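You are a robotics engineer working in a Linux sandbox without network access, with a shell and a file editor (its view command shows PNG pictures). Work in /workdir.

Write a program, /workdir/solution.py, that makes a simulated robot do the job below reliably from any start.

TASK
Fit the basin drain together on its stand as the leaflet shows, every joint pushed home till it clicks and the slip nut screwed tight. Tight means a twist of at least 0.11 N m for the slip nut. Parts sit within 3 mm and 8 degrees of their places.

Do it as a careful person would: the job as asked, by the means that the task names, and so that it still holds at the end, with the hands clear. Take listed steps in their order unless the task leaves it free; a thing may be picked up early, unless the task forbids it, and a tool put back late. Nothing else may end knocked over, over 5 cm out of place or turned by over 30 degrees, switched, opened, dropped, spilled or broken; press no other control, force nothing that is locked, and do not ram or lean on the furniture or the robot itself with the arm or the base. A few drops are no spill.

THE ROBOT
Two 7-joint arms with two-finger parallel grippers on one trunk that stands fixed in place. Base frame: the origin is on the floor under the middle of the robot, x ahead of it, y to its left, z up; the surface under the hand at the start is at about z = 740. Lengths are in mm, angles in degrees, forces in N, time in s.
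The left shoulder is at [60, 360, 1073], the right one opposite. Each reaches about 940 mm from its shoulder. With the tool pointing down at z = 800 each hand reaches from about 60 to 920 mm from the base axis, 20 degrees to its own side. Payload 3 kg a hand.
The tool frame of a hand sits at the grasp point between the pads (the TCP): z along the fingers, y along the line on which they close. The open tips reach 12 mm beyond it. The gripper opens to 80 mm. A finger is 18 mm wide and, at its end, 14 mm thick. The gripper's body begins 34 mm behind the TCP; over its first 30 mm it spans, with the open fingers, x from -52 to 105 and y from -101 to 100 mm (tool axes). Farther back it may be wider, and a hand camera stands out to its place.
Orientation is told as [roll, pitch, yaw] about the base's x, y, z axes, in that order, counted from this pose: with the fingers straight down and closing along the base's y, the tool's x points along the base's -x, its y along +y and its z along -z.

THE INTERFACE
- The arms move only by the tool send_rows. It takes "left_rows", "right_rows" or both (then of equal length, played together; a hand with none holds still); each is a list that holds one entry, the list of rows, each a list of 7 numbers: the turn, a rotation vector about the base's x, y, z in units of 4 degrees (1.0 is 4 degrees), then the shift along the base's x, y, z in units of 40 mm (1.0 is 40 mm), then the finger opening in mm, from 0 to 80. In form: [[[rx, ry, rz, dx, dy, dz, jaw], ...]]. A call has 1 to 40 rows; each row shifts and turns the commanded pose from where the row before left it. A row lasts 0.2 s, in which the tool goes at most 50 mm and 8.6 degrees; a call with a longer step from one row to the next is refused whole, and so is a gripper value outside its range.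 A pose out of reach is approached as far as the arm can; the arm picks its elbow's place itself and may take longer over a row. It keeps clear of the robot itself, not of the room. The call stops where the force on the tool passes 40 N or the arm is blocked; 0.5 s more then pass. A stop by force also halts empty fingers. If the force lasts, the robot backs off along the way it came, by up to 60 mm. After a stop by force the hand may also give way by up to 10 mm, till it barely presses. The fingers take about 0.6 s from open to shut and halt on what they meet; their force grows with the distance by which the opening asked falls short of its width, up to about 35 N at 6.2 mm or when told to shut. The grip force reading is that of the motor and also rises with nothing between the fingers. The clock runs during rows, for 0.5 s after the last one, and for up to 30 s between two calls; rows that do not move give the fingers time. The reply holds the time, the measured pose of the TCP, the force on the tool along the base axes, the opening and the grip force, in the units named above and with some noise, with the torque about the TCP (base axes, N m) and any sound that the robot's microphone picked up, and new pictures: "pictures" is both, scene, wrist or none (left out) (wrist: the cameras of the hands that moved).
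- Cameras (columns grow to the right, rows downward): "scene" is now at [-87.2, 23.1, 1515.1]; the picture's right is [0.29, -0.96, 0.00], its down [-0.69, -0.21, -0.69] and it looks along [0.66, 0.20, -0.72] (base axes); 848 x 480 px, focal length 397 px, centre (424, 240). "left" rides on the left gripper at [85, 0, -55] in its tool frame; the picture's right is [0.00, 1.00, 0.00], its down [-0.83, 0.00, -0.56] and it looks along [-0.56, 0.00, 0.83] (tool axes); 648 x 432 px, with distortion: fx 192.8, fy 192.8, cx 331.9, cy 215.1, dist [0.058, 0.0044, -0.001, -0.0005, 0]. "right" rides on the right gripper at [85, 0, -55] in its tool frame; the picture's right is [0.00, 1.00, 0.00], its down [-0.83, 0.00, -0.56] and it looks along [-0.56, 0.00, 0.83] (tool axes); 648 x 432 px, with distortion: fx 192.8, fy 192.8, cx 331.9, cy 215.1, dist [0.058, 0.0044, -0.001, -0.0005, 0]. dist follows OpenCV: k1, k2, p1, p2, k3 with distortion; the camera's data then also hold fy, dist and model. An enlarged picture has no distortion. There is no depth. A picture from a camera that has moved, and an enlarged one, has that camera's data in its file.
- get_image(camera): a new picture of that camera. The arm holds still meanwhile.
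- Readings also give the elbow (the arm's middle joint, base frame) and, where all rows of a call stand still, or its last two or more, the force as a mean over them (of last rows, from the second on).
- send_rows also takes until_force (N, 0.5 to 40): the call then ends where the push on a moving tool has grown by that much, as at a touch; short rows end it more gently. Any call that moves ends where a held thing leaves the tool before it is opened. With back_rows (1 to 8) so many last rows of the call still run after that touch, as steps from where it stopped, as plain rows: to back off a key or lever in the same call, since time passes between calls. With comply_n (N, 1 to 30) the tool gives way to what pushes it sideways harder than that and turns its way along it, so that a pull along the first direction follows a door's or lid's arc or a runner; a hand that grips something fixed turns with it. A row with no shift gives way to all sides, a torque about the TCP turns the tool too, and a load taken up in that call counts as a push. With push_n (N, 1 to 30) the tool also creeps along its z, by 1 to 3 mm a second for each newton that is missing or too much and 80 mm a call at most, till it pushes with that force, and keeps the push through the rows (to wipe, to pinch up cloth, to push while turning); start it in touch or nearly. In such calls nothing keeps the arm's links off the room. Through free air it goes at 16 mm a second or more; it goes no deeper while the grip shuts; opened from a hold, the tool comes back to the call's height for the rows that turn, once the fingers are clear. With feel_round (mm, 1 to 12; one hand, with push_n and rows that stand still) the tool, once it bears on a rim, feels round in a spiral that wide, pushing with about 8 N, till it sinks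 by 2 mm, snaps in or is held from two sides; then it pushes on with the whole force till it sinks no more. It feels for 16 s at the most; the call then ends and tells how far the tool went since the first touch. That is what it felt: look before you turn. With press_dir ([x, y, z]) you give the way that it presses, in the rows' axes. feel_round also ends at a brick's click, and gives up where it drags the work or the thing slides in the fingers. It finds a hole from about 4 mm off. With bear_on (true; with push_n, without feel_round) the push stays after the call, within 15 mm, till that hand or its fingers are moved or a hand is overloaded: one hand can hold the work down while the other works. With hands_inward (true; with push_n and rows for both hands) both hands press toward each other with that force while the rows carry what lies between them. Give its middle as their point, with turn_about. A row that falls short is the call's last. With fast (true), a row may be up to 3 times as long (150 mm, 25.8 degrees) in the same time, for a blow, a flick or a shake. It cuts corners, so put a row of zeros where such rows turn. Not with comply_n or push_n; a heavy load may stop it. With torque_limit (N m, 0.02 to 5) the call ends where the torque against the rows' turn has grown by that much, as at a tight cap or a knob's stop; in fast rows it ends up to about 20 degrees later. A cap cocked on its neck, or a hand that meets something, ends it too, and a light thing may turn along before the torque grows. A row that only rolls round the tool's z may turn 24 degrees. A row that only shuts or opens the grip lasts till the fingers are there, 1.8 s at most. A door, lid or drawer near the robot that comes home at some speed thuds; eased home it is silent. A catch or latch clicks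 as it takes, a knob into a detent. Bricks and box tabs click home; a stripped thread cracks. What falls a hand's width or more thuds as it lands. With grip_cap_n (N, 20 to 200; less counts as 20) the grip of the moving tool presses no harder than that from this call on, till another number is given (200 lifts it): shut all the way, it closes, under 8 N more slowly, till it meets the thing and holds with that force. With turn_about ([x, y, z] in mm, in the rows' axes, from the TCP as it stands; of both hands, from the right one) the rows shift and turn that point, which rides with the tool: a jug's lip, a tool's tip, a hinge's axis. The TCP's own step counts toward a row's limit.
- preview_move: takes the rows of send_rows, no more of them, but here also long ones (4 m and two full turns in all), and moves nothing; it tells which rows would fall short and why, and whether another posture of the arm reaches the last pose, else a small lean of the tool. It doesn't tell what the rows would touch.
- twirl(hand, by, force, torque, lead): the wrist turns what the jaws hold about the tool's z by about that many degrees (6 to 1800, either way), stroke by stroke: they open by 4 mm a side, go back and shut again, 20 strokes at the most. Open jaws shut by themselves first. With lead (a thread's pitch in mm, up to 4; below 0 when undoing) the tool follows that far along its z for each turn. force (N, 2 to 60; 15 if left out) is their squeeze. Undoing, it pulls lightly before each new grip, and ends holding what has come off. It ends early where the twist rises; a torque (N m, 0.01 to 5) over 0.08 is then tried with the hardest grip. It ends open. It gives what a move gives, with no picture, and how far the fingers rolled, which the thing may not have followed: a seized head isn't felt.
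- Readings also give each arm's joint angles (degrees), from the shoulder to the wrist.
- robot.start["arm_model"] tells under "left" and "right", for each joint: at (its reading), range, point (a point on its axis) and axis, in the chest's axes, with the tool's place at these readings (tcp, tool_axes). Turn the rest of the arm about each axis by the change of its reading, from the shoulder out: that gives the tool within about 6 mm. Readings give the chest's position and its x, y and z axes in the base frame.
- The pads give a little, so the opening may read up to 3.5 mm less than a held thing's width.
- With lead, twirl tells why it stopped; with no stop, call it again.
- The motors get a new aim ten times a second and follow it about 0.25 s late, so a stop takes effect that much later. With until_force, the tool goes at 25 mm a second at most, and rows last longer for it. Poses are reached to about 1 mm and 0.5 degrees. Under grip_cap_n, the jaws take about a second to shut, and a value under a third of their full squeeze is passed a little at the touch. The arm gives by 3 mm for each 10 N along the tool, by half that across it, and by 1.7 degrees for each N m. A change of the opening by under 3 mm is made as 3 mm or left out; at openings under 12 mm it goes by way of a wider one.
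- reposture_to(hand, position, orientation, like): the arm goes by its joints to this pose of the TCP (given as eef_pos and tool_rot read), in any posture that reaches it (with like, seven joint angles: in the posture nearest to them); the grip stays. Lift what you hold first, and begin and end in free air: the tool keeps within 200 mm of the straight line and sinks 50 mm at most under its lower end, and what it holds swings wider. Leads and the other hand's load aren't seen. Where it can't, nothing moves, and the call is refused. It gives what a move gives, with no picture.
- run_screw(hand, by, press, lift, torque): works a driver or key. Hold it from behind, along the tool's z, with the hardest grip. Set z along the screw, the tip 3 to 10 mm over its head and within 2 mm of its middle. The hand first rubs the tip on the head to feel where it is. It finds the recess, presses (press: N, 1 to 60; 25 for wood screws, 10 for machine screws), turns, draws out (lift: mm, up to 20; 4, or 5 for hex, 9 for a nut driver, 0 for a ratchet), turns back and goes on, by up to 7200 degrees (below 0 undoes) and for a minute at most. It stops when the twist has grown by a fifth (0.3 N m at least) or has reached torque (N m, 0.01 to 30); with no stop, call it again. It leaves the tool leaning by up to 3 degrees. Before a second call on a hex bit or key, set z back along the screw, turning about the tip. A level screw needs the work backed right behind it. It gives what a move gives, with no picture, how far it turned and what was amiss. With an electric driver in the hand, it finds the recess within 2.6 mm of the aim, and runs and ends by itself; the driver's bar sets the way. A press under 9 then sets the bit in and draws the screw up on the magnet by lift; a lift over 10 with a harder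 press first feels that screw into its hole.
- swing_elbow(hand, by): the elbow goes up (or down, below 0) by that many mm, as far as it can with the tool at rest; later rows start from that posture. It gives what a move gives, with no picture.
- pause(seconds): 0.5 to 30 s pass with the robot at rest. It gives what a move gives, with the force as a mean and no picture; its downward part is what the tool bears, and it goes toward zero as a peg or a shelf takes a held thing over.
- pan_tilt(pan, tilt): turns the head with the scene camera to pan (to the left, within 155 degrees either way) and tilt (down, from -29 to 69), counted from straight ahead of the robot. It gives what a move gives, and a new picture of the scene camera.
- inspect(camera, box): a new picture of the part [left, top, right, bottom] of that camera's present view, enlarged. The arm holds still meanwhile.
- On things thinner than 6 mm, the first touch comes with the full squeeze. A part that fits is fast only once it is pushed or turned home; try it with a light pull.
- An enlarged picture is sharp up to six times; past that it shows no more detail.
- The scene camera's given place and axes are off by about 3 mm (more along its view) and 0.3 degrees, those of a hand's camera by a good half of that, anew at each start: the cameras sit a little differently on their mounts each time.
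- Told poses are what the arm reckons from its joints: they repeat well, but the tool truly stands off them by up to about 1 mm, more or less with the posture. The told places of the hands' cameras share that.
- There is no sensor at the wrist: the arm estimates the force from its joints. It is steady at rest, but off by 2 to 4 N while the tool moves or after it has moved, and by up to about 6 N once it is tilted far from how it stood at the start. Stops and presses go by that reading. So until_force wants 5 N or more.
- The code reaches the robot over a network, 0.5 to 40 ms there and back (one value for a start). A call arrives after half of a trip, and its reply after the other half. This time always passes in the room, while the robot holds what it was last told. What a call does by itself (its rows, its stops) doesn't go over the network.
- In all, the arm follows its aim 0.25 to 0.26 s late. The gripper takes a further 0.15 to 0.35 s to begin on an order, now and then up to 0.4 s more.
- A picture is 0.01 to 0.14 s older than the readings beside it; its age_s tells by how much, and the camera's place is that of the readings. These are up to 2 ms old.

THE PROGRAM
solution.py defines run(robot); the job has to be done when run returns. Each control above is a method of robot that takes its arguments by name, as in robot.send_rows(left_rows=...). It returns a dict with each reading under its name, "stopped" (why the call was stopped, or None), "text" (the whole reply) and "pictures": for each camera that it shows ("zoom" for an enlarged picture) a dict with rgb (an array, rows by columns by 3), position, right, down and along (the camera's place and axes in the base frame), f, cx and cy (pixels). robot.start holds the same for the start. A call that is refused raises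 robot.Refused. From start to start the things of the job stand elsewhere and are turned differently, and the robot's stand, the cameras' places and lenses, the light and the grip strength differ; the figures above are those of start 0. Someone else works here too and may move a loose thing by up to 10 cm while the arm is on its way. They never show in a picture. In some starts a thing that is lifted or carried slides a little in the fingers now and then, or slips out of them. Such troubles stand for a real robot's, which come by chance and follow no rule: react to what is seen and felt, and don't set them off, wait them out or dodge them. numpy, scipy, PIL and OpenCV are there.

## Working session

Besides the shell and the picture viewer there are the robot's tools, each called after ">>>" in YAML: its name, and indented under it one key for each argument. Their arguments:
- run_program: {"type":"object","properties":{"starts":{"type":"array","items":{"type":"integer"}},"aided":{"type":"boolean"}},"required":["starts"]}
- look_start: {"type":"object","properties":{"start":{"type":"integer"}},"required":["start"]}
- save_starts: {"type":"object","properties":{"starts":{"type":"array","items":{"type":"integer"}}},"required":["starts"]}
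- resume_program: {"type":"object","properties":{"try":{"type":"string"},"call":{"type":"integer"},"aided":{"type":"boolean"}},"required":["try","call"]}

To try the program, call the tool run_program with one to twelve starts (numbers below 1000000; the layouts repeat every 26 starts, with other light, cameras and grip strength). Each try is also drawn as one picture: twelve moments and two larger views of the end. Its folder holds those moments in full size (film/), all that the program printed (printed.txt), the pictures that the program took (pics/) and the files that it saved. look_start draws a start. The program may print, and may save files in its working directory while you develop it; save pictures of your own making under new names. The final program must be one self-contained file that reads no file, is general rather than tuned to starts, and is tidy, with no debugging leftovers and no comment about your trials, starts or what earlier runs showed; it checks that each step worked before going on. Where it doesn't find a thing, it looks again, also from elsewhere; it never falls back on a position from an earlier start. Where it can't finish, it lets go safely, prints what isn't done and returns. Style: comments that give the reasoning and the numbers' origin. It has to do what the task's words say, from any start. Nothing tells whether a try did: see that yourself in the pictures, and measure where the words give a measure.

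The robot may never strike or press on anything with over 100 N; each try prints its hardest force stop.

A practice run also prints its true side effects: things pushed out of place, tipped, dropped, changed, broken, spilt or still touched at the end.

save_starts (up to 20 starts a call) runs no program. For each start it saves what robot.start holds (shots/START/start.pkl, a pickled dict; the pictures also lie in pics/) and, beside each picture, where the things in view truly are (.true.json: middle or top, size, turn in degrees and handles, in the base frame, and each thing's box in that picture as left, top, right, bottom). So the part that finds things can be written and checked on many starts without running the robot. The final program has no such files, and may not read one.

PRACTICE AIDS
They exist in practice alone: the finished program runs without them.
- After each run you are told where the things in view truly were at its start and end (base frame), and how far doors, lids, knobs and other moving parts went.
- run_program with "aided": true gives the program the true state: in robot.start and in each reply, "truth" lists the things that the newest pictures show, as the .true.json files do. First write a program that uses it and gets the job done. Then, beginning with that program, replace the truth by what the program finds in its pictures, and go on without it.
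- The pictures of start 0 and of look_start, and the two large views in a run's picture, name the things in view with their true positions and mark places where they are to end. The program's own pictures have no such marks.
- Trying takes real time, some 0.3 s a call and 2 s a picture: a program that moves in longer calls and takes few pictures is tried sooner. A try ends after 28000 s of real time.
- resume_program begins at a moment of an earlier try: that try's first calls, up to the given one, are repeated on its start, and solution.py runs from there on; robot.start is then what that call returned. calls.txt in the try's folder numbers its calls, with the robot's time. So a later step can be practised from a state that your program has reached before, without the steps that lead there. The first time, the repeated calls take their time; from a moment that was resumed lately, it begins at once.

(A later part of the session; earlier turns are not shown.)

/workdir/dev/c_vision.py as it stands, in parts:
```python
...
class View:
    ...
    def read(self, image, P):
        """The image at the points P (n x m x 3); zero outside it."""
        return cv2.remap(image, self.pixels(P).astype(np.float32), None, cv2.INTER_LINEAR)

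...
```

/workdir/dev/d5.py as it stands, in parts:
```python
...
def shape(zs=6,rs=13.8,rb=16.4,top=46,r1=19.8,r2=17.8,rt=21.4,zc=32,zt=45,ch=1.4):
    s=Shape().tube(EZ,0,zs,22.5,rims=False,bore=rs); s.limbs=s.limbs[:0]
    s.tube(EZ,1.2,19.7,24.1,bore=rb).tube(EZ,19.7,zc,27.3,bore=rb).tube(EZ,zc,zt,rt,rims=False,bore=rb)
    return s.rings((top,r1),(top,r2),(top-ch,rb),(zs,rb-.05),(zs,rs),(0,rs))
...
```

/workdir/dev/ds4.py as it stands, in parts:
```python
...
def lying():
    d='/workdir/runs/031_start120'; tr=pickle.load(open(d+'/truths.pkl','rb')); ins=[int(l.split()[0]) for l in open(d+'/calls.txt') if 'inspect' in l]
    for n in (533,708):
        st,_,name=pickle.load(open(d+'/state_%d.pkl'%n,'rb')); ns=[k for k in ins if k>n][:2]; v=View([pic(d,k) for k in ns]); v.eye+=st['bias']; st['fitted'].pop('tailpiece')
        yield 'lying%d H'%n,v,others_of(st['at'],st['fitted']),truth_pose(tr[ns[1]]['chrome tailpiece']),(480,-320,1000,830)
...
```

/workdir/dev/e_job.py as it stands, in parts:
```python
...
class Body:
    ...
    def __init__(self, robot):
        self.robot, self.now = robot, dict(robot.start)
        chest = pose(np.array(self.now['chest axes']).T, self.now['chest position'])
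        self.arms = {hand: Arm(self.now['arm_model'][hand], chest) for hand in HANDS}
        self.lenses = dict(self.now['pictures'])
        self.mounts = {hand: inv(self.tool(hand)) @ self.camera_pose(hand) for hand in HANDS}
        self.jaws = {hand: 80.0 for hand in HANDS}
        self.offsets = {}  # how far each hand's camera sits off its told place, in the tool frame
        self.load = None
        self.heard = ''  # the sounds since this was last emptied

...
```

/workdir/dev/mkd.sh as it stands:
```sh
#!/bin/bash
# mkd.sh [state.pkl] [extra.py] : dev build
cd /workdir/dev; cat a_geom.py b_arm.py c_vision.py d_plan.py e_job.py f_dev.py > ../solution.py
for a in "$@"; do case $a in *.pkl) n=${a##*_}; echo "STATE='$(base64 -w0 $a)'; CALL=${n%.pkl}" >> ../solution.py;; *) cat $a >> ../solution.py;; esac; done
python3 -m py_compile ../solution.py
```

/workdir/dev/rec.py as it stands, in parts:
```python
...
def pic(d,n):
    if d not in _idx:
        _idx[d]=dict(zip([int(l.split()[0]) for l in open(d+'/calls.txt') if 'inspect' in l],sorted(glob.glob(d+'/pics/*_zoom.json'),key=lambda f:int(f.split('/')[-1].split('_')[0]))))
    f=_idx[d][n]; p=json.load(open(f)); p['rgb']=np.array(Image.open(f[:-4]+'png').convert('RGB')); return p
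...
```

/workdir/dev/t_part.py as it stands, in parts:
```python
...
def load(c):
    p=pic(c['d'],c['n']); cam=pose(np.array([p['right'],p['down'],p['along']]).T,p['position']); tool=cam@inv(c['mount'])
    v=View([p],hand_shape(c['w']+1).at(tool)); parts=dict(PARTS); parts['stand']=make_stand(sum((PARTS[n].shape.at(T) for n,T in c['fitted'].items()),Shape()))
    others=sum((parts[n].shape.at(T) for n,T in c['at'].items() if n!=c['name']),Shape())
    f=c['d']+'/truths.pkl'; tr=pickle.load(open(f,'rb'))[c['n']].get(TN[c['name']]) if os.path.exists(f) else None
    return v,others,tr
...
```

>>> run_program:
  starts: [185,167,168,169,170,171,172,173,174,175,176,177]

```text
start 185: the program ran to its end; ended at 924 s after 470 calls; force stops 0; side effects: none; picture: runs/042_start185/film.png
truly, at the start (base frame, mm): drain stand middle [725.0, 187.0, 763.0], turned -90.0 degrees; chrome tailpiece middle [873.0, 174.0, 795.0], turned -13.0 degrees; medium drain pipe middle [709.0, 478.0, 764.0], turned 172.0 degrees; sanitary tee middle [597.0, 419.0, 768.0], turned -179.0 degrees; long drain pipe middle [604.0, 213.0, 764.0], turned 122.0 degrees; drain trap middle [677.0, -102.0, 769.0], turned 161.0 degrees; trap adapter middle [616.0, 308.0, 763.0], turned -93.0 degrees; slip nut middle [843.0, 404.0, 748.0], turned -107.0 degrees; short drain pipe middle [608.0, 55.0, 769.0], turned -89.0 degrees; test cap middle [724.0, 575.0, 750.0], turned 33.0 degrees
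truly, at the end (base frame, mm): drain stand middle [725.0, 194.0, 763.0], turned -90.0 degrees; chrome tailpiece middle [726.0, 53.0, 910.0], turned -41.0 degrees; medium drain pipe middle [724.0, 297.0, 807.0], turned 90.0 degrees; sanitary tee middle [725.0, 280.0, 882.0], turned -90.0 degrees; long drain pipe middle [725.0, 203.0, 889.0], turned -180.0 degrees; drain trap middle [726.0, 97.0, 839.0], turned 13.0 degrees; trap adapter middle [726.0, 53.0, 872.0], turned -32.0 degrees; slip nut middle [726.0, 53.0, 891.0], turned -41.0 degrees; short drain pipe middle [724.0, 297.0, 948.0], turned 165.0 degrees; test cap middle [724.0, 297.0, 971.0], turned 34.0 degrees
Setback: the fingers did not close on the part.

start 167: the program ran to its end; ended at 947 s after 477 calls; force stops 0; side effects: none; picture: runs/042_start167/film.png
truly, at the start (base frame, mm): drain stand middle [831.0, 182.0, 763.0], turned -112.0 degrees; chrome tailpiece middle [765.0, 441.0, 795.0], turned 156.0 degrees; medium drain pipe middle [632.0, 345.0, 778.0], turned -74.0 degrees; sanitary tee middle [707.0, 574.0, 768.0], turned 109.0 degrees; long drain pipe middle [632.0, 9.0, 764.0], turned 22.0 degrees; drain trap middle [798.0, -139.0, 769.0], turned -149.0 degrees; trap adapter middle [658.0, 253.0, 763.0], turned -81.0 degrees; slip nut middle [897.0, 447.0, 748.0], turned 111.0 degrees; short drain pipe middle [627.0, 125.0, 764.0], turned -123.0 degrees; test cap middle [668.0, 423.0, 750.0], turned 83.0 degrees; lead plug middle [667.0, -479.0, 746.0], turned -90.0 degrees; lead plug middle [745.0, -479.0, 746.0], turned -90.0 degrees
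truly, at the end (base frame, mm): drain stand middle [824.0, 185.0, 763.0], turned -115.0 degrees; chrome tailpiece middle [765.0, 56.0, 910.0], turned 133.0 degrees; medium drain pipe middle [867.0, 278.0, 807.0], turned 95.0 degrees; sanitary tee middle [860.0, 263.0, 882.0], turned -115.0 degrees; long drain pipe middle [828.0, 192.0, 889.0], turned 155.0 degrees; drain trap middle [785.0, 96.0, 839.0], turned -22.0 degrees; trap adapter middle [765.0, 56.0, 872.0], turned -105.0 degrees; slip nut middle [765.0, 56.0, 891.0], turned 86.0 degrees; short drain pipe middle [867.0, 278.0, 948.0], turned 169.0 degrees; test cap middle [867.0, 278.0, 971.0], turned -138.0 degrees
Setback: the right arm met something on its way.

start 168: the program ran to its end; ended at 411 s after 236 calls; force stops 0; side effects: none; picture: runs/042_start168/film.png
truly, at the start (base frame, mm): drain stand middle [791.0, 182.0, 763.0], turned -92.0 degrees; chrome tailpiece middle [726.0, 545.0, 795.0], turned 174.0 degrees; medium drain pipe middle [667.0, 262.0, 764.0], turned 64.0 degrees; sanitary tee middle [812.0, 450.0, 768.0], turned 85.0 degrees; long drain pipe middle [665.0, -114.0, 764.0], turned -72.0 degrees; drain trap middle [837.0, -118.0, 769.0], turned -157.0 degrees; trap adapter middle [650.0, 3.0, 763.0], turned 123.0 degrees; slip nut middle [676.0, 430.0, 748.0], turned -129.0 degrees; short drain pipe middle [640.0, 159.0, 764.0], turned 109.0 degrees; test cap middle [634.0, 550.0, 750.0], turned 31.0 degrees
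truly, at the end (base frame, mm): drain stand middle [793.0, 187.0, 763.0], turned -91.0 degrees; chrome tailpiece middle [726.0, 545.0, 795.0], turned 174.0 degrees; medium drain pipe middle [795.0, 290.0, 807.0], turned 118.0 degrees; sanitary tee middle [795.0, 273.0, 882.0], turned -91.0 degrees; long drain pipe middle [793.0, 196.0, 889.0], turned 179.0 degrees; drain trap middle [790.0, 90.0, 839.0], turned 43.0 degrees; trap adapter middle [650.0, 3.0, 763.0], turned 123.0 degrees; slip nut middle [676.0, 430.0, 748.0], turned -129.0 degrees; short drain pipe middle [640.0, 159.0, 764.0], turned 109.0 degrees; test cap middle [634.0, 550.0, 750.0], turned 31.0 degrees
Setback: the part slipped out of the fingers.
Setback: no free way for the arm.
Setback: the trap is nowhere to be seen.
Setback: the trap is nowhere to be seen.
Setback: the trap is nowhere to be seen.
Setback: the trap is nowhere to be seen.
Setback: the trap is nowhere to be seen.
Setback: the trap is nowhere to be seen.
Setback: the trap is nowhere to be seen.
Stopped, as the trap is nowhere to be seen.  Not done: fit the trap; fit the adapter; fit the tailpiece; fit the slip nut; tighten the slip nut; fit the short pipe; fit the cap; put the stand back

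start 169: the program ran to its end; ended at 819 s after 439 calls; force stops 0; side effects: none; picture: runs/042_start169/film.png
truly, at the start (base frame, mm): drain stand middle [754.0, 205.0, 763.0], turned -91.0 degrees; chrome tailpiece middle [600.0, 522.0, 795.0], turned 16.0 degrees; medium drain pipe middle [614.0, 335.0, 764.0], turned 141.0 degrees; sanitary tee middle [789.0, 451.0, 795.0], turned 8.0 degrees; long drain pipe middle [621.0, 19.0, 764.0], turned 134.0 degrees; drain trap middle [766.0, -92.0, 769.0], turned -165.0 degrees; trap adapter middle [603.0, 227.0, 763.0], turned -168.0 degrees; slip nut middle [777.0, 624.0, 748.0], turned 72.0 degrees; short drain pipe middle [541.0, 63.0, 764.0], turned 9.0 degrees; test cap middle [602.0, 428.0, 750.0], turned -177.0 degrees
truly, at the end (base frame, mm): drain stand middle [755.0, 208.0, 763.0], turned -91.0 degrees; chrome tailpiece middle [752.0, 66.0, 910.0], turned -63.0 degrees; medium drain pipe middle [757.0, 310.0, 807.0], turned 116.0 degrees; sanitary tee middle [757.0, 294.0, 882.0], turned -91.0 degrees; long drain pipe middle [755.0, 216.0, 889.0], turned 179.0 degrees; drain trap middle [754.0, 111.0, 839.0], turned 21.0 degrees; trap adapter middle [753.0, 66.0, 872.0], turned 86.0 degrees; slip nut middle [753.0, 66.0, 891.0], turned 117.0 degrees; short drain pipe middle [757.0, 310.0, 948.0], turned 89.0 degrees; test cap middle [757.0, 310.0, 971.0], turned 107.0 degrees
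Setback: the fingers did not close on the part.

start 170: the program ran to its end; ended at 363 s after 219 calls; force stops 0; side effects: none; picture: runs/042_start170/film.png
truly, at the start (base frame, mm): drain stand middle [805.0, 219.0, 763.0], turned -103.0 degrees; chrome tailpiece middle [697.0, 507.0, 795.0], turned 91.0 degrees; medium drain pipe middle [595.0, 420.0, 764.0], turned 117.0 degrees; sanitary tee middle [806.0, 543.0, 768.0], turned -76.0 degrees; long drain pipe middle [621.0, 8.0, 790.0], turned -99.0 degrees; drain trap middle [781.0, -105.0, 769.0], turned -180.0 degrees; trap adapter middle [647.0, 212.0, 763.0], turned -99.0 degrees; slip nut middle [651.0, 327.0, 748.0], turned 114.0 degrees; short drain pipe middle [652.0, 101.0, 764.0], turned 163.0 degrees; test cap middle [661.0, 616.0, 750.0], turned 166.0 degrees; lead plug middle [617.0, -480.0, 746.0], turned -90.0 degrees
truly, at the end (base frame, mm): 
Setback: the fingers did not close on the part.
Setback: the camera does not see that place.
Setback: the camera does not see that place.
Setback: the camera does not see that place.
Setback: the camera does not see that place.
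Setback: the camera does not see that place.
Setback: the camera does not see that place.
Setback: the camera does not see that place.
Stopped, as the camera does not see that place.  Not done: fit the tee; fit the long pipe; fit the trap; fit the adapter; fit the tailpiece; fit the slip nut; tighten the slip nut; fit the short pipe; fit the cap; put the stand back

start 171: the program ran to its end; ended at 1566 s after 788 calls; force stops 0; side effects: drain nut on the floor; picture: runs/042_start171/film.png
truly, at the start (base frame, mm): drain stand middle [777.0, 198.0, 763.0], turned -97.0 degrees; chrome tailpiece middle [763.0, 439.0, 795.0], turned 119.0 degrees; medium drain pipe middle [684.0, 530.0, 764.0], turned -91.0 degrees; sanitary tee middle [808.0, 559.0, 768.0], turned -39.0 degrees; long drain pipe middle [625.0, 24.0, 790.0], turned -76.0 degrees; drain trap middle [783.0, -119.0, 769.0], turned 146.0 degrees; trap adapter middle [604.0, 220.0, 763.0], turned -44.0 degrees; slip nut middle [600.0, 461.0, 748.0], turned 3.0 degrees; short drain pipe middle [588.0, 133.0, 764.0], turned -180.0 degrees; test cap middle [631.0, 343.0, 750.0], turned 161.0 degrees
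truly, at the end (base frame, mm): drain stand middle [778.0, 206.0, 763.0], turned -95.0 degrees; chrome tailpiece middle [765.0, 65.0, 910.0], turned 113.0 degrees; medium drain pipe middle [787.0, 308.0, 807.0], turned -141.0 degrees; sanitary tee middle [786.0, 291.0, 882.0], turned -95.0 degrees; long drain pipe middle [778.0, 214.0, 889.0], turned 175.0 degrees; drain trap middle [768.0, 109.0, 839.0], turned 162.0 degrees; trap adapter middle [764.0, 65.0, 872.0], turned -65.0 degrees; slip nut middle [322.0, 395.0, 8.0], turned -77.0 degrees; short drain pipe middle [588.0, 133.0, 764.0], turned -180.0 degrees; test cap middle [631.0, 343.0, 750.0], turned 161.0 degrees
Setback: the medium pipe found no way in.
Setback: the part slipped out of the fingers.
Setback: the stand is not where it was.
Setback: the tee did not go home.
Setback: the tee did not go home.
Setback: the tee is not where it was.
Setback: reposture_to was refused: it found no way there; nothing moved.
Setback: the part slipped out of the fingers.
Setback: the part slipped out of the fingers.
Setback: no way to take the slip nut.
Setback: no way to take the slip nut.
Setback: no way to take the slip nut.
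Setback: no way to take the slip nut.
Setback: no way to take the slip nut.
Setback: no way to take the slip nut.
Setback: no way to take the slip nut.
Setback: no way to take the slip nut.
Stopped, as no way to take the slip nut.  Not done: fit the slip nut; tighten the slip nut; fit the short pipe; fit the cap; put the stand back

start 172: the program ran to its end; ended at 894 s after 450 calls; force stops 0; side effects: none; picture: runs/042_start172/film.png
truly, at the start (base frame, mm): drain stand middle [823.0, 185.0, 763.0], turned -82.0 degrees; chrome tailpiece middle [888.0, 616.0, 795.0], turned 35.0 degrees; medium drain pipe middle [672.0, 340.0, 764.0], turned -67.0 degrees; sanitary tee middle [800.0, 477.0, 768.0], turned -122.0 degrees; long drain pipe middle [608.0, 24.0, 764.0], turned 52.0 degrees; drain trap middle [758.0, -139.0, 769.0], turned 177.0 degrees; trap adapter middle [688.0, 244.0, 763.0], turned -99.0 degrees; slip nut middle [762.0, 635.0, 748.0], turned -137.0 degrees; short drain pipe middle [667.0, 150.0, 764.0], turned -138.0 degrees; test cap middle [670.0, 439.0, 750.0], turned 134.0 degrees
truly, at the end (base frame, mm):

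start 173: the program ran to its end; ended at 1329 s after 787 calls; force stops 0; side effects: none; picture: runs/042_start173/film.png
truly, at the start (base frame, mm): drain stand middle [774.0, 184.0, 763.0], turned -72.0 degrees; chrome tailpiece middle [843.0, 485.0, 795.0], turned 1.0 degrees; medium drain pipe middle [602.0, 330.0, 778.0], turned -108.0 degrees; sanitary tee middle [712.0, 468.0, 768.0], turned -152.0 degrees; long drain pipe middle [579.0, -39.0, 764.0], turned -50.0 degrees; drain trap middle [766.0, -113.0, 769.0], turned 161.0 degrees; trap adapter middle [590.0, 221.0, 763.0], turned -37.0 degrees; slip nut middle [593.0, 446.0, 748.0], turned 145.0 degrees; short drain pipe middle [600.0, 101.0, 764.0], turned 122.0 degrees; test cap middle [751.0, 635.0, 750.0], turned -45.0 degrees
truly, at the end (base frame, mm): drain stand middle [773.0, 202.0, 763.0], turned -72.0 degrees; chrome tailpiece middle [815.0, 67.0, 910.0], turned -46.0 degrees; medium drain pipe middle [742.0, 299.0, 807.0], turned 14.0 degrees; sanitary tee middle [747.0, 283.0, 882.0], turned -72.0 degrees; long drain pipe middle [770.0, 210.0, 889.0], turned -162.0 degrees; drain trap middle [802.0, 109.0, 839.0], turned 166.0 degrees; trap adapter middle [815.0, 67.0, 872.0], turned -50.0 degrees; slip nut middle [815.0, 67.0, 891.0], turned -94.0 degrees; short drain pipe middle [742.0, 299.0, 948.0], turned 78.0 degrees; test cap middle [742.0, 299.0, 971.0], turned -103.0 degrees
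Setback: the trap does not keep still in the fingers.
Setback: the trap does not keep still in the fingers.

start 174: the program ran to its end; ended at 866 s after 437 calls; force stops 0; side effects: none; picture: runs/042_start174/film.png
truly, at the start (base frame, mm): drain stand middle [729.0, 180.0, 763.0], turned -90.0 degrees; chrome tailpiece middle [814.0, 537.0, 795.0], turned -96.0 degrees; medium drain pipe middle [697.0, 525.0, 764.0], turned -33.0 degrees; sanitary tee middle [745.0, 419.0, 795.0], turned 18.0 degrees; long drain pipe middle [614.0, 259.0, 764.0], turned -156.0 degrees; drain trap middle [694.0, -129.0, 769.0], turned 174.0 degrees; trap adapter middle [568.0, 481.0, 763.0], turned 135.0 degrees; slip nut middle [596.0, 364.0, 748.0], turned -86.0 degrees; short drain pipe middle [605.0, 75.0, 764.0], turned 157.0 degrees; test cap middle [596.0, 626.0, 750.0], turned -115.0 degrees; leaflet middle [966.0, 199.0, 873.0], turned -73.0 degrees
truly, at the end (base frame, mm): drain stand middle [729.0, 186.0, 763.0], turned -90.0 degrees; chrome tailpiece middle [728.0, 44.0, 910.0], turned 26.0 degrees; medium drain pipe middle [728.0, 288.0, 807.0], turned -105.0 degrees; sanitary tee middle [728.0, 271.0, 882.0], turned -90.0 degrees; long drain pipe middle [728.0, 194.0, 889.0], turned -180.0 degrees; drain trap middle [729.0, 89.0, 839.0], turned 6.0 degrees; trap adapter middle [729.0, 44.0, 872.0], turned 90.0 degrees; slip nut middle [729.0, 44.0, 891.0], turned 51.0 degrees; short drain pipe middle [728.0, 288.0, 948.0], turned 60.0 degrees; test cap middle [728.0, 288.0, 971.0], turned 35.0 degrees

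start 175: the program ran to its end; ended at 351 s after 164 calls; force stops 0; side effects: drain tee on the floor; picture: runs/042_start175/film.png
truly, at the start (base frame, mm): drain stand middle [742.0, 228.0, 763.0], turned -80.0 degrees; chrome tailpiece middle [593.0, 559.0, 795.0], turned -57.0 degrees; medium drain pipe middle [577.0, 362.0, 764.0], turned 0.0 degrees; sanitary tee middle [835.0, 577.0, 768.0], turned 105.0 degrees; long drain pipe middle [561.0, -30.0, 764.0], turned -155.0 degrees; drain trap middle [811.0, -135.0, 769.0], turned -156.0 degrees; trap adapter middle [590.0, 247.0, 763.0], turned -79.0 degrees; slip nut middle [604.0, 486.0, 748.0], turned -152.0 degrees; short drain pipe middle [580.0, 150.0, 764.0], turned 131.0 degrees; test cap middle [700.0, 518.0, 750.0], turned 133.0 degrees; leaflet middle [985.0, 200.0, 873.0], turned -84.0 degrees
truly, at the end (base frame, mm): drain stand middle [742.0, 228.0, 763.0], turned -80.0 degrees; chrome tailpiece middle [593.0, 559.0, 795.0], turned -57.0 degrees; medium drain pipe middle [724.0, 329.0, 807.0], turned 85.0 degrees; sanitary tee middle [584.0, 653.0, 29.0], turned -119.0 degrees; long drain pipe middle [561.0, -30.0, 764.0], turned -155.0 degrees; drain trap middle [811.0, -135.0, 769.0], turned -156.0 degrees; trap adapter middle [590.0, 247.0, 763.0], turned -79.0 degrees; slip nut middle [604.0, 486.0, 748.0], turned -152.0 degrees; short drain pipe middle [580.0, 150.0, 764.0], turned 131.0 degrees; test cap middle [700.0, 518.0, 750.0], turned 133.0 degrees
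Setback: the part slipped out of the fingers.
Setback: the part slipped out of the fingers.
Setback: the tee is not where it was.
Setback: the tee is not where it was.
Setback: the tee is not where it was.
Setback: the tee is not where it was.
Setback: the tee is not where it was.
Setback: the tee is not where it was.
Stopped, as the tee is not where it was.  Not done: fit the tee; fit the long pipe; fit the trap; fit the adapter; fit the tailpiece; fit the slip nut; tighten the slip nut; fit the short pipe; fit the cap; put the stand back

start 176: the program ran to its end; ended at 2140 s after 788 calls; force stops 15, the hardest at 45 N; side effects: none; picture: runs/042_start176/film.png
truly, at the start (base frame, mm): drain stand middle [772.0, 202.0, 763.0], turned -107.0 degrees; chrome tailpiece middle [869.0, 421.0, 795.0], turned -178.0 degrees; medium drain pipe middle [601.0, 293.0, 764.0], turned 83.0 degrees; sanitary tee middle [713.0, 432.0, 795.0], turned -1.0 degrees; long drain pipe middle [589.0, 45.0, 764.0], turned -170.0 degrees; drain trap middle [753.0, -122.0, 769.0], turned -176.0 degrees; trap adapter middle [593.0, 442.0, 763.0], turned -17.0 degrees; slip nut middle [618.0, 545.0, 748.0], turned 156.0 degrees; short drain pipe middle [594.0, 203.0, 764.0], turned 13.0 degrees; test cap middle [715.0, 638.0, 750.0], turned -74.0 degrees
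truly, at the end (base frame, mm): 
Setback: the part slipped out of the fingers.
Setback: the part slipped out of the fingers.
Setback: no settled way to take the adapter.
Setback: no settled way to take the adapter.
Setback: no settled way to take the adapter.
Setback: no settled way to take the adapter.
Setback: no settled way to take the adapter.
Setback: no settled way to take the adapter.
Setback: no settled way to take the adapter.
Stopped, as no settled way to take the adapter.  Not done: fit the adapter; fit the tailpiece; fit the slip nut; tighten the slip nut; fit the short pipe; fit the cap; put the stand back

start 177: the program ran to its end; ended at 920 s after 499 calls; force stops 0; side effects: none; picture: runs/042_start177/film.png
truly, at the start (base frame, mm): drain stand middle [739.0, 251.0, 763.0], turned -78.0 degrees; chrome tailpiece middle [590.0, 407.0, 795.0], turned 157.0 degrees; medium drain pipe middle [591.0, 223.0, 764.0], turned -169.0 degrees; sanitary tee middle [822.0, 562.0, 768.0], turned -19.0 degrees; long drain pipe middle [570.0, 104.0, 764.0], turned -160.0 degrees; drain trap middle [718.0, -90.0, 769.0], turned 168.0 degrees; trap adapter middle [575.0, 327.0, 763.0], turned 132.0 degrees; slip nut middle [603.0, 598.0, 748.0], turned -1.0 degrees; short drain pipe middle [571.0, -7.0, 764.0], turned 110.0 degrees; test cap middle [691.0, 581.0, 750.0], turned 82.0 degrees
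truly, at the end (base frame, mm): drain stand middle [736.0, 255.0, 763.0], turned -79.0 degrees; chrome tailpiece middle [762.0, 115.0, 910.0], turned 17.0 degrees; medium drain pipe middle [717.0, 355.0, 807.0], turned 86.0 degrees; sanitary tee middle [720.0, 339.0, 882.0], turned -79.0 degrees; long drain pipe middle [735.0, 263.0, 889.0], turned -169.0 degrees; drain trap middle [754.0, 159.0, 839.0], turned 30.0 degrees; trap adapter middle [763.0, 115.0, 872.0], turned 112.0 degrees; slip nut middle [762.0, 115.0, 891.0], turned -111.0 degrees; short drain pipe middle [717.0, 355.0, 948.0], turned 71.0 degrees; test cap middle [717.0, 355.0, 971.0], turned 74.0 degrees; lead plug middle [617.0, -429.0, 746.0], turned -90.0 degrees; lead plug middle [578.0, -479.0, 746.0], turned -90.0 degrees
Setback: the left arm met something on its way.
```

```bash
cd /workdir
python3 - <<'E'
from PIL import Image
out=Image.new('RGB',(1280,1600))
for i,s in enumerate((172,170,176,168)):
    out.paste(Image.open(f'runs/042_start{s}/film.png').crop((0,600,1280,1000)),(0,400*i))
out.save('dev/m.png')
E
ls runs/042_start175/pics | wc -l; cat runs/042_start175/pics/011_zoom.json | head -c 600; tail -5 runs/042_start175/calls.txt
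```

```text
126
160 339.8 s inspect
161 344.3 s reposture_to
162 346.3 s reposture_to
163 346.3 s inspect
164 351.1 s reposture_tocat: runs/042_start175/pics/011_zoom.json: No such file or directory
```

View /workdir/dev/m.png

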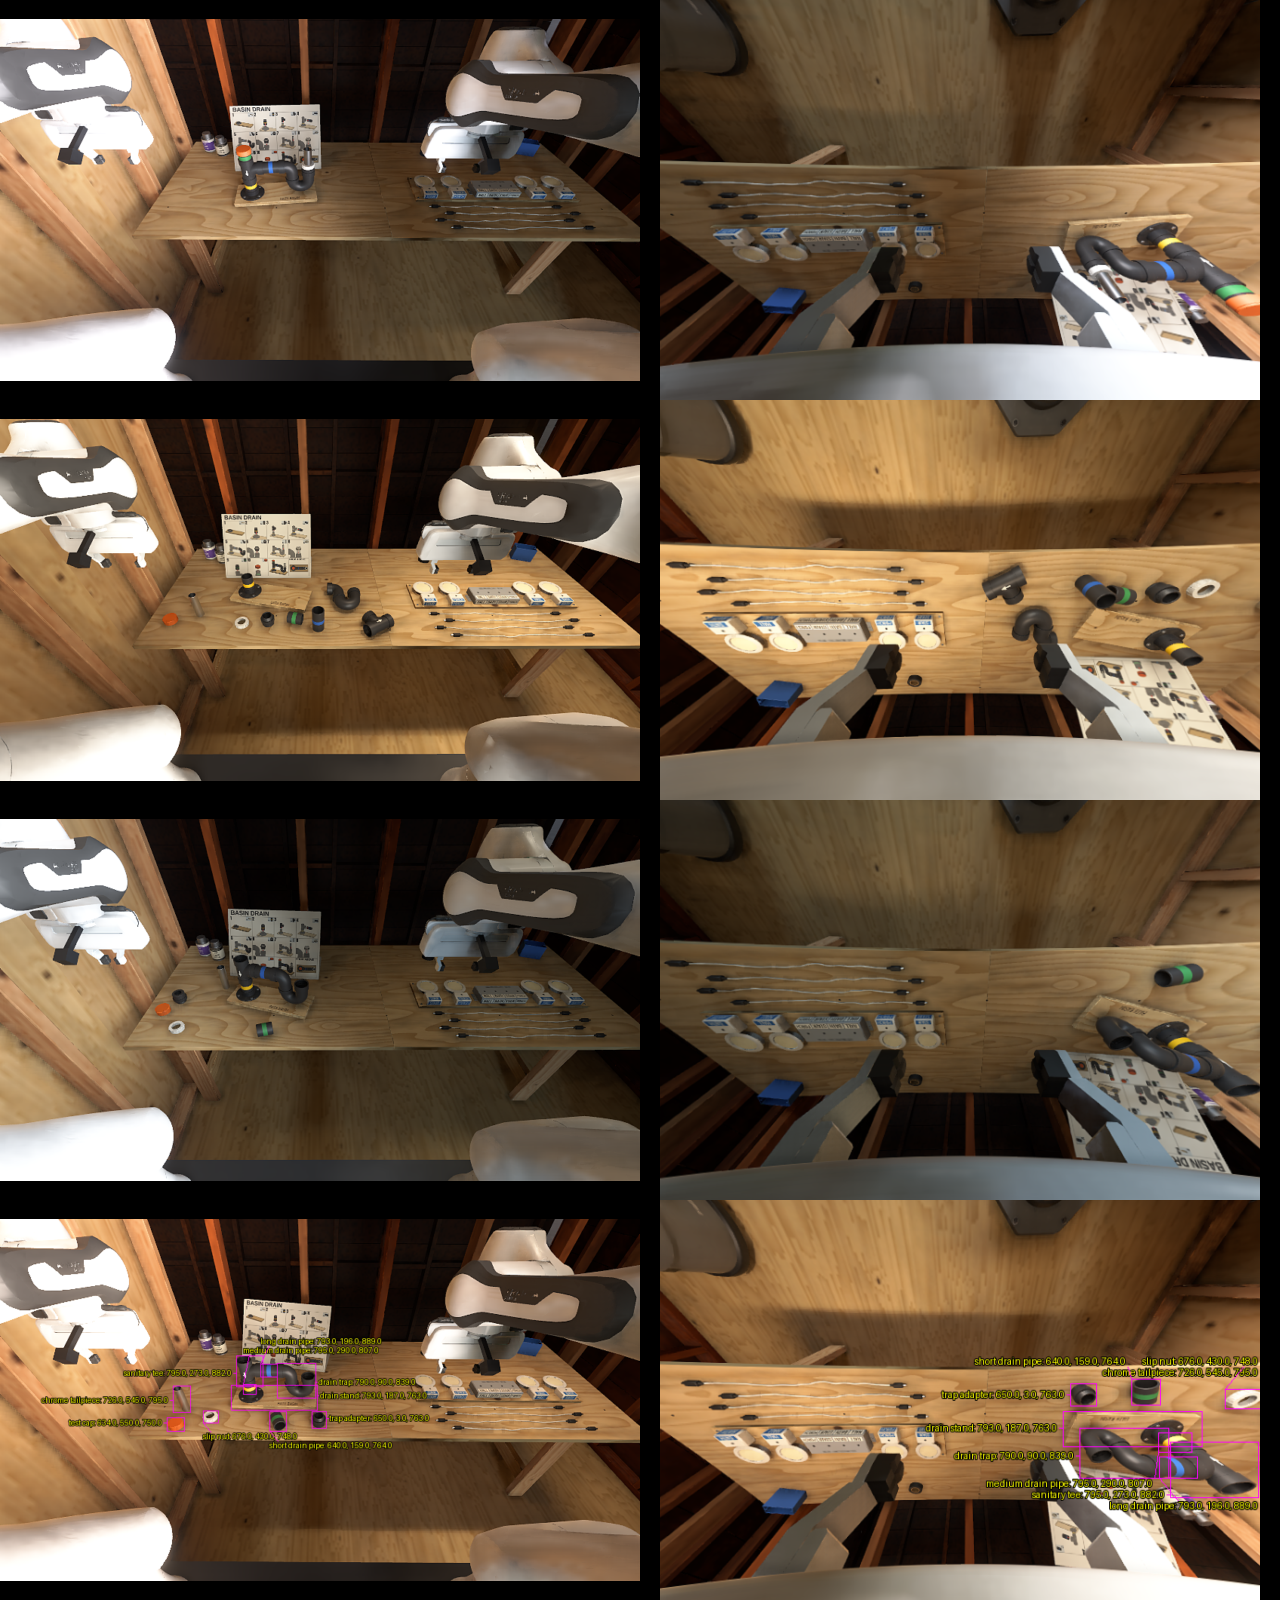

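```bash
cd /workdir/dev; ./mkd.sh
```

```text
(no output)
```

>>> run_program:
  starts: [168,170,171,175,176]
  aided: true

```text
start 168: the program ran to its end; ended at 972 s after 464 calls; force stops 0; side effects: none; picture: runs/043_start168/film.png
truly, at the start (base frame, mm): drain stand middle [791.0, 182.0, 763.0], turned -92.0 degrees; chrome tailpiece middle [726.0, 545.0, 795.0], turned 174.0 degrees; medium drain pipe middle [667.0, 262.0, 764.0], turned 64.0 degrees; sanitary tee middle [812.0, 450.0, 768.0], turned 85.0 degrees; long drain pipe middle [665.0, -114.0, 764.0], turned -72.0 degrees; drain trap middle [837.0, -118.0, 769.0], turned -157.0 degrees; trap adapter middle [650.0, 3.0, 763.0], turned 123.0 degrees; slip nut middle [676.0, 430.0, 748.0], turned -129.0 degrees; short drain pipe middle [640.0, 159.0, 764.0], turned 109.0 degrees; test cap middle [634.0, 550.0, 750.0], turned 31.0 degrees
truly, at the end (base frame, mm): drain stand middle [793.0, 185.0, 763.0], turned -91.0 degrees; chrome tailpiece middle [789.0, 44.0, 910.0], turned 146.0 degrees; medium drain pipe middle [796.0, 288.0, 807.0], turned 119.0 degrees; sanitary tee middle [795.0, 271.0, 882.0], turned -92.0 degrees; long drain pipe middle [793.0, 194.0, 889.0], turned 178.0 degrees; drain trap middle [789.0, 88.0, 839.0], turned 172.0 degrees; trap adapter middle [789.0, 44.0, 872.0], turned 61.0 degrees; slip nut middle [789.0, 44.0, 891.0], turned -9.0 degrees; short drain pipe middle [796.0, 288.0, 948.0], turned 88.0 degrees; test cap middle [796.0, 288.0, 971.0], turned 43.0 degrees
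Setback: the part slipped out of the fingers.
130 the part slipped out of the fingers

start 170: the program ran to its end; ended at 941 s after 471 calls; force stops 0; side effects: none; picture: runs/043_start170/film.png
truly, at the start (base frame, mm): drain stand middle [805.0, 219.0, 763.0], turned -103.0 degrees; chrome tailpiece middle [697.0, 507.0, 795.0], turned 91.0 degrees; medium drain pipe middle [595.0, 420.0, 764.0], turned 117.0 degrees; sanitary tee middle [806.0, 543.0, 768.0], turned -76.0 degrees; long drain pipe middle [621.0, 8.0, 790.0], turned -99.0 degrees; drain trap middle [781.0, -105.0, 769.0], turned -180.0 degrees; trap adapter middle [647.0, 212.0, 763.0], turned -99.0 degrees; slip nut middle [651.0, 327.0, 748.0], turned 114.0 degrees; short drain pipe middle [652.0, 101.0, 764.0], turned 163.0 degrees; test cap middle [661.0, 616.0, 750.0], turned 166.0 degrees; lead plug middle [617.0, -480.0, 746.0], turned -90.0 degrees
truly, at the end (base frame, mm): drain stand middle [802.0, 218.0, 763.0], turned -105.0 degrees; chrome tailpiece middle [766.0, 81.0, 910.0], turned -123.0 degrees; medium drain pipe middle [828.0, 317.0, 807.0], turned 61.0 degrees; sanitary tee middle [824.0, 301.0, 882.0], turned -105.0 degrees; long drain pipe middle [804.0, 226.0, 889.0], turned 166.0 degrees; drain trap middle [777.0, 124.0, 839.0], turned 156.0 degrees; trap adapter middle [766.0, 81.0, 872.0], turned 110.0 degrees; slip nut middle [766.0, 81.0, 891.0], turned 72.0 degrees; short drain pipe middle [828.0, 317.0, 948.0], turned 90.0 degrees; test cap middle [828.0, 317.0, 971.0], turned 32.0 degrees
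Setback: the medium pipe is not where it was.
16 the medium pipe is not where it was

start 171: the program ran to its end; ended at 1026 s after 519 calls; force stops 0; side effects: none; picture: runs/043_start171/film.png
truly, at the start (base frame, mm): drain stand middle [777.0, 198.0, 763.0], turned -97.0 degrees; chrome tailpiece middle [763.0, 439.0, 795.0], turned 119.0 degrees; medium drain pipe middle [684.0, 530.0, 764.0], turned -91.0 degrees; sanitary tee middle [808.0, 559.0, 768.0], turned -39.0 degrees; long drain pipe middle [625.0, 24.0, 790.0], turned -76.0 degrees; drain trap middle [783.0, -119.0, 769.0], turned 146.0 degrees; trap adapter middle [604.0, 220.0, 763.0], turned -44.0 degrees; slip nut middle [600.0, 461.0, 748.0], turned 3.0 degrees; short drain pipe middle [588.0, 133.0, 764.0], turned -180.0 degrees; test cap middle [631.0, 343.0, 750.0], turned 161.0 degrees
truly, at the end (base frame, mm): drain stand middle [777.0, 202.0, 763.0], turned -97.0 degrees; chrome tailpiece middle [758.0, 61.0, 910.0], turned -23.0 degrees; medium drain pipe middle [789.0, 303.0, 807.0], turned -112.0 degrees; sanitary tee middle [787.0, 287.0, 882.0], turned -97.0 degrees; long drain pipe middle [777.0, 210.0, 889.0], turned 173.0 degrees; drain trap middle [763.0, 106.0, 839.0], turned 159.0 degrees; trap adapter middle [758.0, 61.0, 872.0], turned -68.0 degrees; slip nut middle [758.0, 61.0, 891.0], turned -20.0 degrees; short drain pipe middle [789.0, 303.0, 948.0], turned 98.0 degrees; test cap middle [789.0, 303.0, 971.0], turned 155.0 degrees

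start 175: the program ran to its end; ended at 1032 s after 528 calls; force stops 0; side effects: none; picture: runs/043_start175/film.png
truly, at the start (base frame, mm): drain stand middle [742.0, 228.0, 763.0], turned -80.0 degrees; chrome tailpiece middle [593.0, 559.0, 795.0], turned -57.0 degrees; medium drain pipe middle [577.0, 362.0, 764.0], turned 0.0 degrees; sanitary tee middle [835.0, 577.0, 768.0], turned 105.0 degrees; long drain pipe middle [561.0, -30.0, 764.0], turned -155.0 degrees; drain trap middle [811.0, -135.0, 769.0], turned -156.0 degrees; trap adapter middle [590.0, 247.0, 763.0], turned -79.0 degrees; slip nut middle [604.0, 486.0, 748.0], turned -152.0 degrees; short drain pipe middle [580.0, 150.0, 764.0], turned 131.0 degrees; test cap middle [700.0, 518.0, 750.0], turned 133.0 degrees; leaflet middle [985.0, 200.0, 873.0], turned -84.0 degrees
truly, at the end (base frame, mm): drain stand middle [739.0, 238.0, 763.0], turned -81.0 degrees; chrome tailpiece middle [760.0, 98.0, 910.0], turned 105.0 degrees; medium drain pipe middle [723.0, 340.0, 807.0], turned 84.0 degrees; sanitary tee middle [725.0, 323.0, 882.0], turned -81.0 degrees; long drain pipe middle [737.0, 247.0, 889.0], turned -171.0 degrees; drain trap middle [752.0, 142.0, 839.0], turned -175.0 degrees; trap adapter middle [760.0, 98.0, 872.0], turned -161.0 degrees; slip nut middle [760.0, 98.0, 891.0], turned 159.0 degrees; short drain pipe middle [723.0, 340.0, 948.0], turned 84.0 degrees; test cap middle [723.0, 340.0, 971.0], turned 142.0 degrees
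Setback: the part slipped out of the fingers.
Setback: the joint is out of reach as the trap sits in the fingers.
46 the part slipped out of the fingers; 201 the joint is out of reach as the trap sits in the fingers

start 176: the program ran to its end; ended at 867 s after 446 calls; force stops 0; side effects: none; picture: runs/043_start176/film.png
truly, at the start (base frame, mm): drain stand middle [772.0, 202.0, 763.0], turned -107.0 degrees; chrome tailpiece middle [869.0, 421.0, 795.0], turned -178.0 degrees; medium drain pipe middle [601.0, 293.0, 764.0], turned 83.0 degrees; sanitary tee middle [713.0, 432.0, 795.0], turned -1.0 degrees; long drain pipe middle [589.0, 45.0, 764.0], turned -170.0 degrees; drain trap middle [753.0, -122.0, 769.0], turned -176.0 degrees; trap adapter middle [593.0, 442.0, 763.0], turned -17.0 degrees; slip nut middle [618.0, 545.0, 748.0], turned 156.0 degrees; short drain pipe middle [594.0, 203.0, 764.0], turned 13.0 degrees; test cap middle [715.0, 638.0, 750.0], turned -74.0 degrees
truly, at the end (base frame, mm): drain stand middle [767.0, 203.0, 763.0], turned -108.0 degrees; chrome tailpiece middle [724.0, 67.0, 910.0], turned 149.0 degrees; medium drain pipe middle [799.0, 300.0, 807.0], turned 91.0 degrees; sanitary tee middle [794.0, 284.0, 882.0], turned -108.0 degrees; long drain pipe middle [770.0, 210.0, 889.0], turned 162.0 degrees; drain trap middle [739.0, 110.0, 839.0], turned -12.0 degrees; trap adapter middle [725.0, 67.0, 872.0], turned -48.0 degrees; slip nut middle [724.0, 67.0, 891.0], turned -92.0 degrees; short drain pipe middle [799.0, 300.0, 948.0], turned 82.0 degrees; test cap middle [799.0, 300.0, 971.0], turned -122.0 degrees
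Setback: the part slipped out of the fingers.
245 the part slipped out of the fingers
```

```bash
cd /workdir/dev; cat > pz.py <<'E'
# pz.py RUN FROM TO [cols cellw] : list the calls and a montage of the zooms with the hand's TCP
import sys,json,glob,numpy as np,cv2
d='/workdir/runs/'+sys.argv[1]; a,b=int(sys.argv[2]),int(sys.argv[3]); cols=int(sys.argv[4]) if len(sys.argv)>4 else 5; w=int(sys.argv[5]) if len(sys.argv)>5 else 280
calls=[l.split() for l in open(d+'/calls.txt')]
ins=[int(c[0]) for c in calls if c[3]=='inspect']; fs=dict(zip(ins,sorted(glob.glob(d+'/pics/*_zoom.json'),key=lambda f:int(f.split('/')[-1].split('_')[0]))))
M=np.array([[0,1,0],[-0.83,0,-0.56],[-0.56,0,0.83]]); cells=[]; out=[]
for c in calls:
    n=int(c[0])
    if not a<=n<=b: continue
    if n not in fs: out.append('%s%d@%.0f'%(c[3][0],n,float(c[1]))); continue
    p=json.load(open(fs[n])); R=np.array([p['right'],p['down'],p['along']]).T@M; t=np.array(p['position'])-R@[85,0,-55]
    lab='head' if p['position'][2]>1400 and p['position'][0]<100 else '%s z%s'%(t.round().astype(int).tolist(),R[:,2].round(1).tolist())
    out.append('\n[%d %s]'%(n,lab)); im=cv2.imread(fs[n][:-4]+'png'); h=int(w*0.72); k=min(w/im.shape[1],h/im.shape[0]); im=cv2.resize(im,None,fx=k,fy=k,interpolation=cv2.INTER_AREA)
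    cell=np.zeros((h,w,3),np.uint8); cell[:im.shape[0],:im.shape[1]]=im[:h,:w]; cv2.putText(cell,str(n),(3,14),0,0.5,(0,255,255),1); cells.append(cell)
print(' '.join(out))
if cells:
    cells+=[cells[0]*0]*(-len(cells)%cols); cv2.imwrite('/workdir/dev/m.png',np.vstack([np.hstack(cells[i:i+cols]) for i in range(0,len(cells),cols)]))
E
python3 pz.py 042_start175 28 82
```

```text
s28@62 s29@64 s30@66 s31@68 s32@69 r33@71 r34@73 
[35 head] 
[36 head] s37@76 r38@79 r39@81 
[40 [795, 546, 857] z[-0.0, -0.0, -1.0]] s41@83 s42@87 s43@88 s44@90 
[45 [795, 547, 811] z[-0.0, -0.0, -1.0]] r46@93 r47@95 r48@97 
[49 head] 
[50 head] s51@103 r52@106 r53@108 
[54 [808, 524, 854] z[-0.1, 0.2, -1.0]] s55@110 s56@113 s57@114 s58@115 s59@116 s60@118 
[61 [801, 546, 811] z[-0.1, 0.2, -1.0]] r62@120 r63@122 r64@124 
[65 head] 
[66 head] r67@130 
[68 [601, 231, 1121] z[0.0, 0.0, -1.0]] r69@135 r70@136 
[71 [601, 540, 1121] z[0.0, 0.0, -1.0]] r72@141 r73@143 
[74 [600, -89, 1120] z[0.0, -0.0, -1.0]] r75@147 s76@149 r77@152 
[78 [499, 482, 888] z[-0.0, -0.3, -1.0]] r79@155 
[80 head] 
[81 head] r82@162
```

View /workdir/dev/m.png

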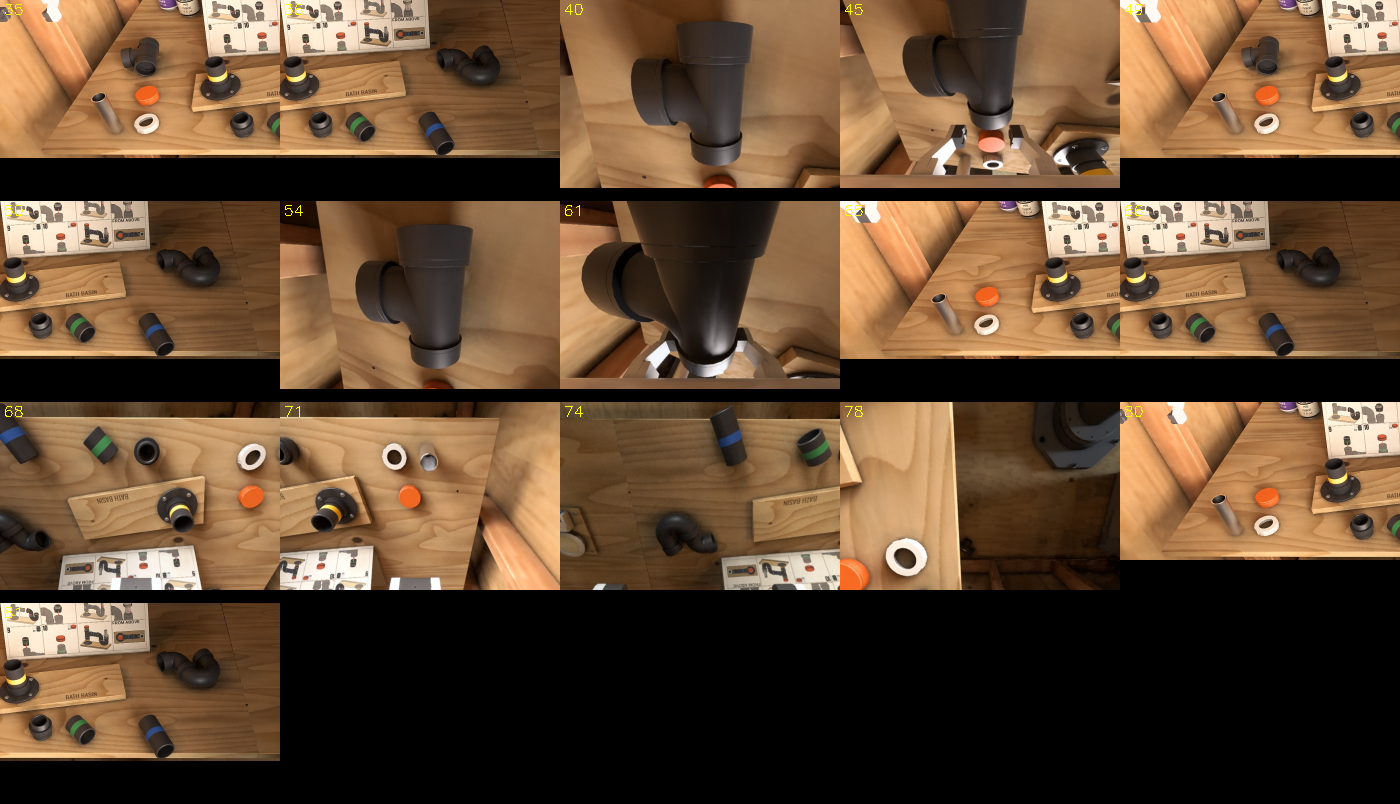

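```bash
cd /workdir/dev; cat > sl.py <<'E'
import re,glob,pickle,numpy as np,sys
TN={'medium pipe':'medium drain pipe','tee':'sanitary tee','long pipe':'long drain pipe','trap':'drain trap','adapter':'trap adapter','tailpiece':'chrome tailpiece','slip nut':'slip nut','short pipe':'short drain pipe','cap':'test cap'}
for f in sorted(glob.glob('/workdir/runs/%s/log.txt'%sys.argv[1])):
    L=open(f).read().split('\n'); calls=[]; name=None
    try: tr=pickle.load(open(f[:-7]+'truths.pkl','rb'))
    except: continue
    for l in L:
        m=re.match(r'  (\d+) (\w+) (\w) t(\d+) (\{.*\})? ?\[([^\]]*)\].* w([\d.]+)',l)
        if m: calls.append((int(m[1]),m[2],m[3],int(m[4]),np.array(m[6].split(),float),float(m[7])))
        if l.startswith('====='): name=re.match(r'===== (.*) call',l)[1]
        if 'TROUBLE' in l and 'slipped' in l and name in TN:
            c=[x for x in calls if x[2]==calls[-1][2]]; i=len(c)-2
            while i>0 and abs(c[i-1][5]-c[-2][5])<3: i-=1
            later=[n for n in tr if n>c[-1][0]]; t=tr[later[min(2,len(later)-1)]].get(TN[name]) if later else None
            print(f.split('/')[-2][:3]+f.split('/')[-2][9:],name[:4],'grip+%d calls %ds'%(len(c)-1-i,c[-1][3]-c[i][3]),'pick',c[i][4].astype(int),c[-2][1][0],c[-2][4].astype(int),'->',c[-1][1][0],c[-1][4].astype(int),'w%.0f'%c[-1][5],'lands',t and np.array(t['centre']).astype(int))
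E
python3 sl.py '0[34]*' | tr -s ' '
```

```text
03010 tee grip+1 calls 1s pick [650 447 770] s [650 447 770] -> s [650 447 810] w0 lands [672 505 768]
03010 long grip+1 calls 2s pick [609 -23 805] s [609 -23 805] -> r [ 630 -210 860] w0 lands [622 15 764]
03014 tee grip+1 calls 1s pick [755 547 771] s [755 547 771] -> s [756 547 812] w6 lands [806 543 768]
03014 long grip+1 calls 1s pick [619 7 826] s [619 7 826] -> s [619 7 867] w25 lands [621 8 790]
0302 shor grip+2 calls 3s pick [608 -90 767] s [608 -89 807] -> r [608 -89 807] w0 lands [819 -79 764]
0302 cap grip+2 calls 5s pick [602 631 758] s [603 631 798] -> r [699 522 891] w10 lands [692 536 750]
0303 tee grip+3 calls 8s pick [681 484 772] r [660 456 856] -> r [616 453 886] w20 lands [626 462 795]
03053 trap grip+7 calls 15s pick [727 237 891] s [731 197 892] -> r [720 186 940] w4 lands [833 219 778]
0309 medi grip+1 calls 2s pick [599 390 845] s [599 390 845] -> r [586 377 983] w0 lands [600 390 778]
031119 trap grip+2 calls 4s pick [857 -97 775] s [856 -97 814] -> r [757 -61 806] w8 lands [ 729 -131 769]
031120 slip grip+1 calls 2s pick [760 634 797] s [760 634 797] -> r [747 628 847] w0 lands [753 626 748]
032120 long grip+2 calls 4s pick [641 0 767] s [641 0 807] -> r [ 677 -113 835] w0 lands [608 24 764]
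032133 long grip+1 calls 1s pick [736 102 983] s [736 102 983] -> s [ 745 90 1031] w0 lands [915 82 763]
034133 long grip+1 calls 1s pick [ 817 -128 766] s [ 817 -128 766] -> s [ 817 -128 805] w20 lands [815 -90 764]
035143 medi grip+2 calls 3s pick [633 352 765] s [633 352 805] -> r [649 355 846] w10 lands [629 347 764]
035144 shor grip+2 calls 4s pick [648 85 766] s [648 85 806] -> r [575 88 873] w8 lands [652 102 764]Traceback (most recent call last):
  File "/workdir/dev/sl.py", line 10, in <module>
    if l.startswith('====='): name=re.match(r'===== (.*) call',l)[1]
                                   ~~~~~~~~~~~~~~~~~~~~~~~~~~~~~~^^^
TypeError: 'NoneType' object is not subscriptable
```

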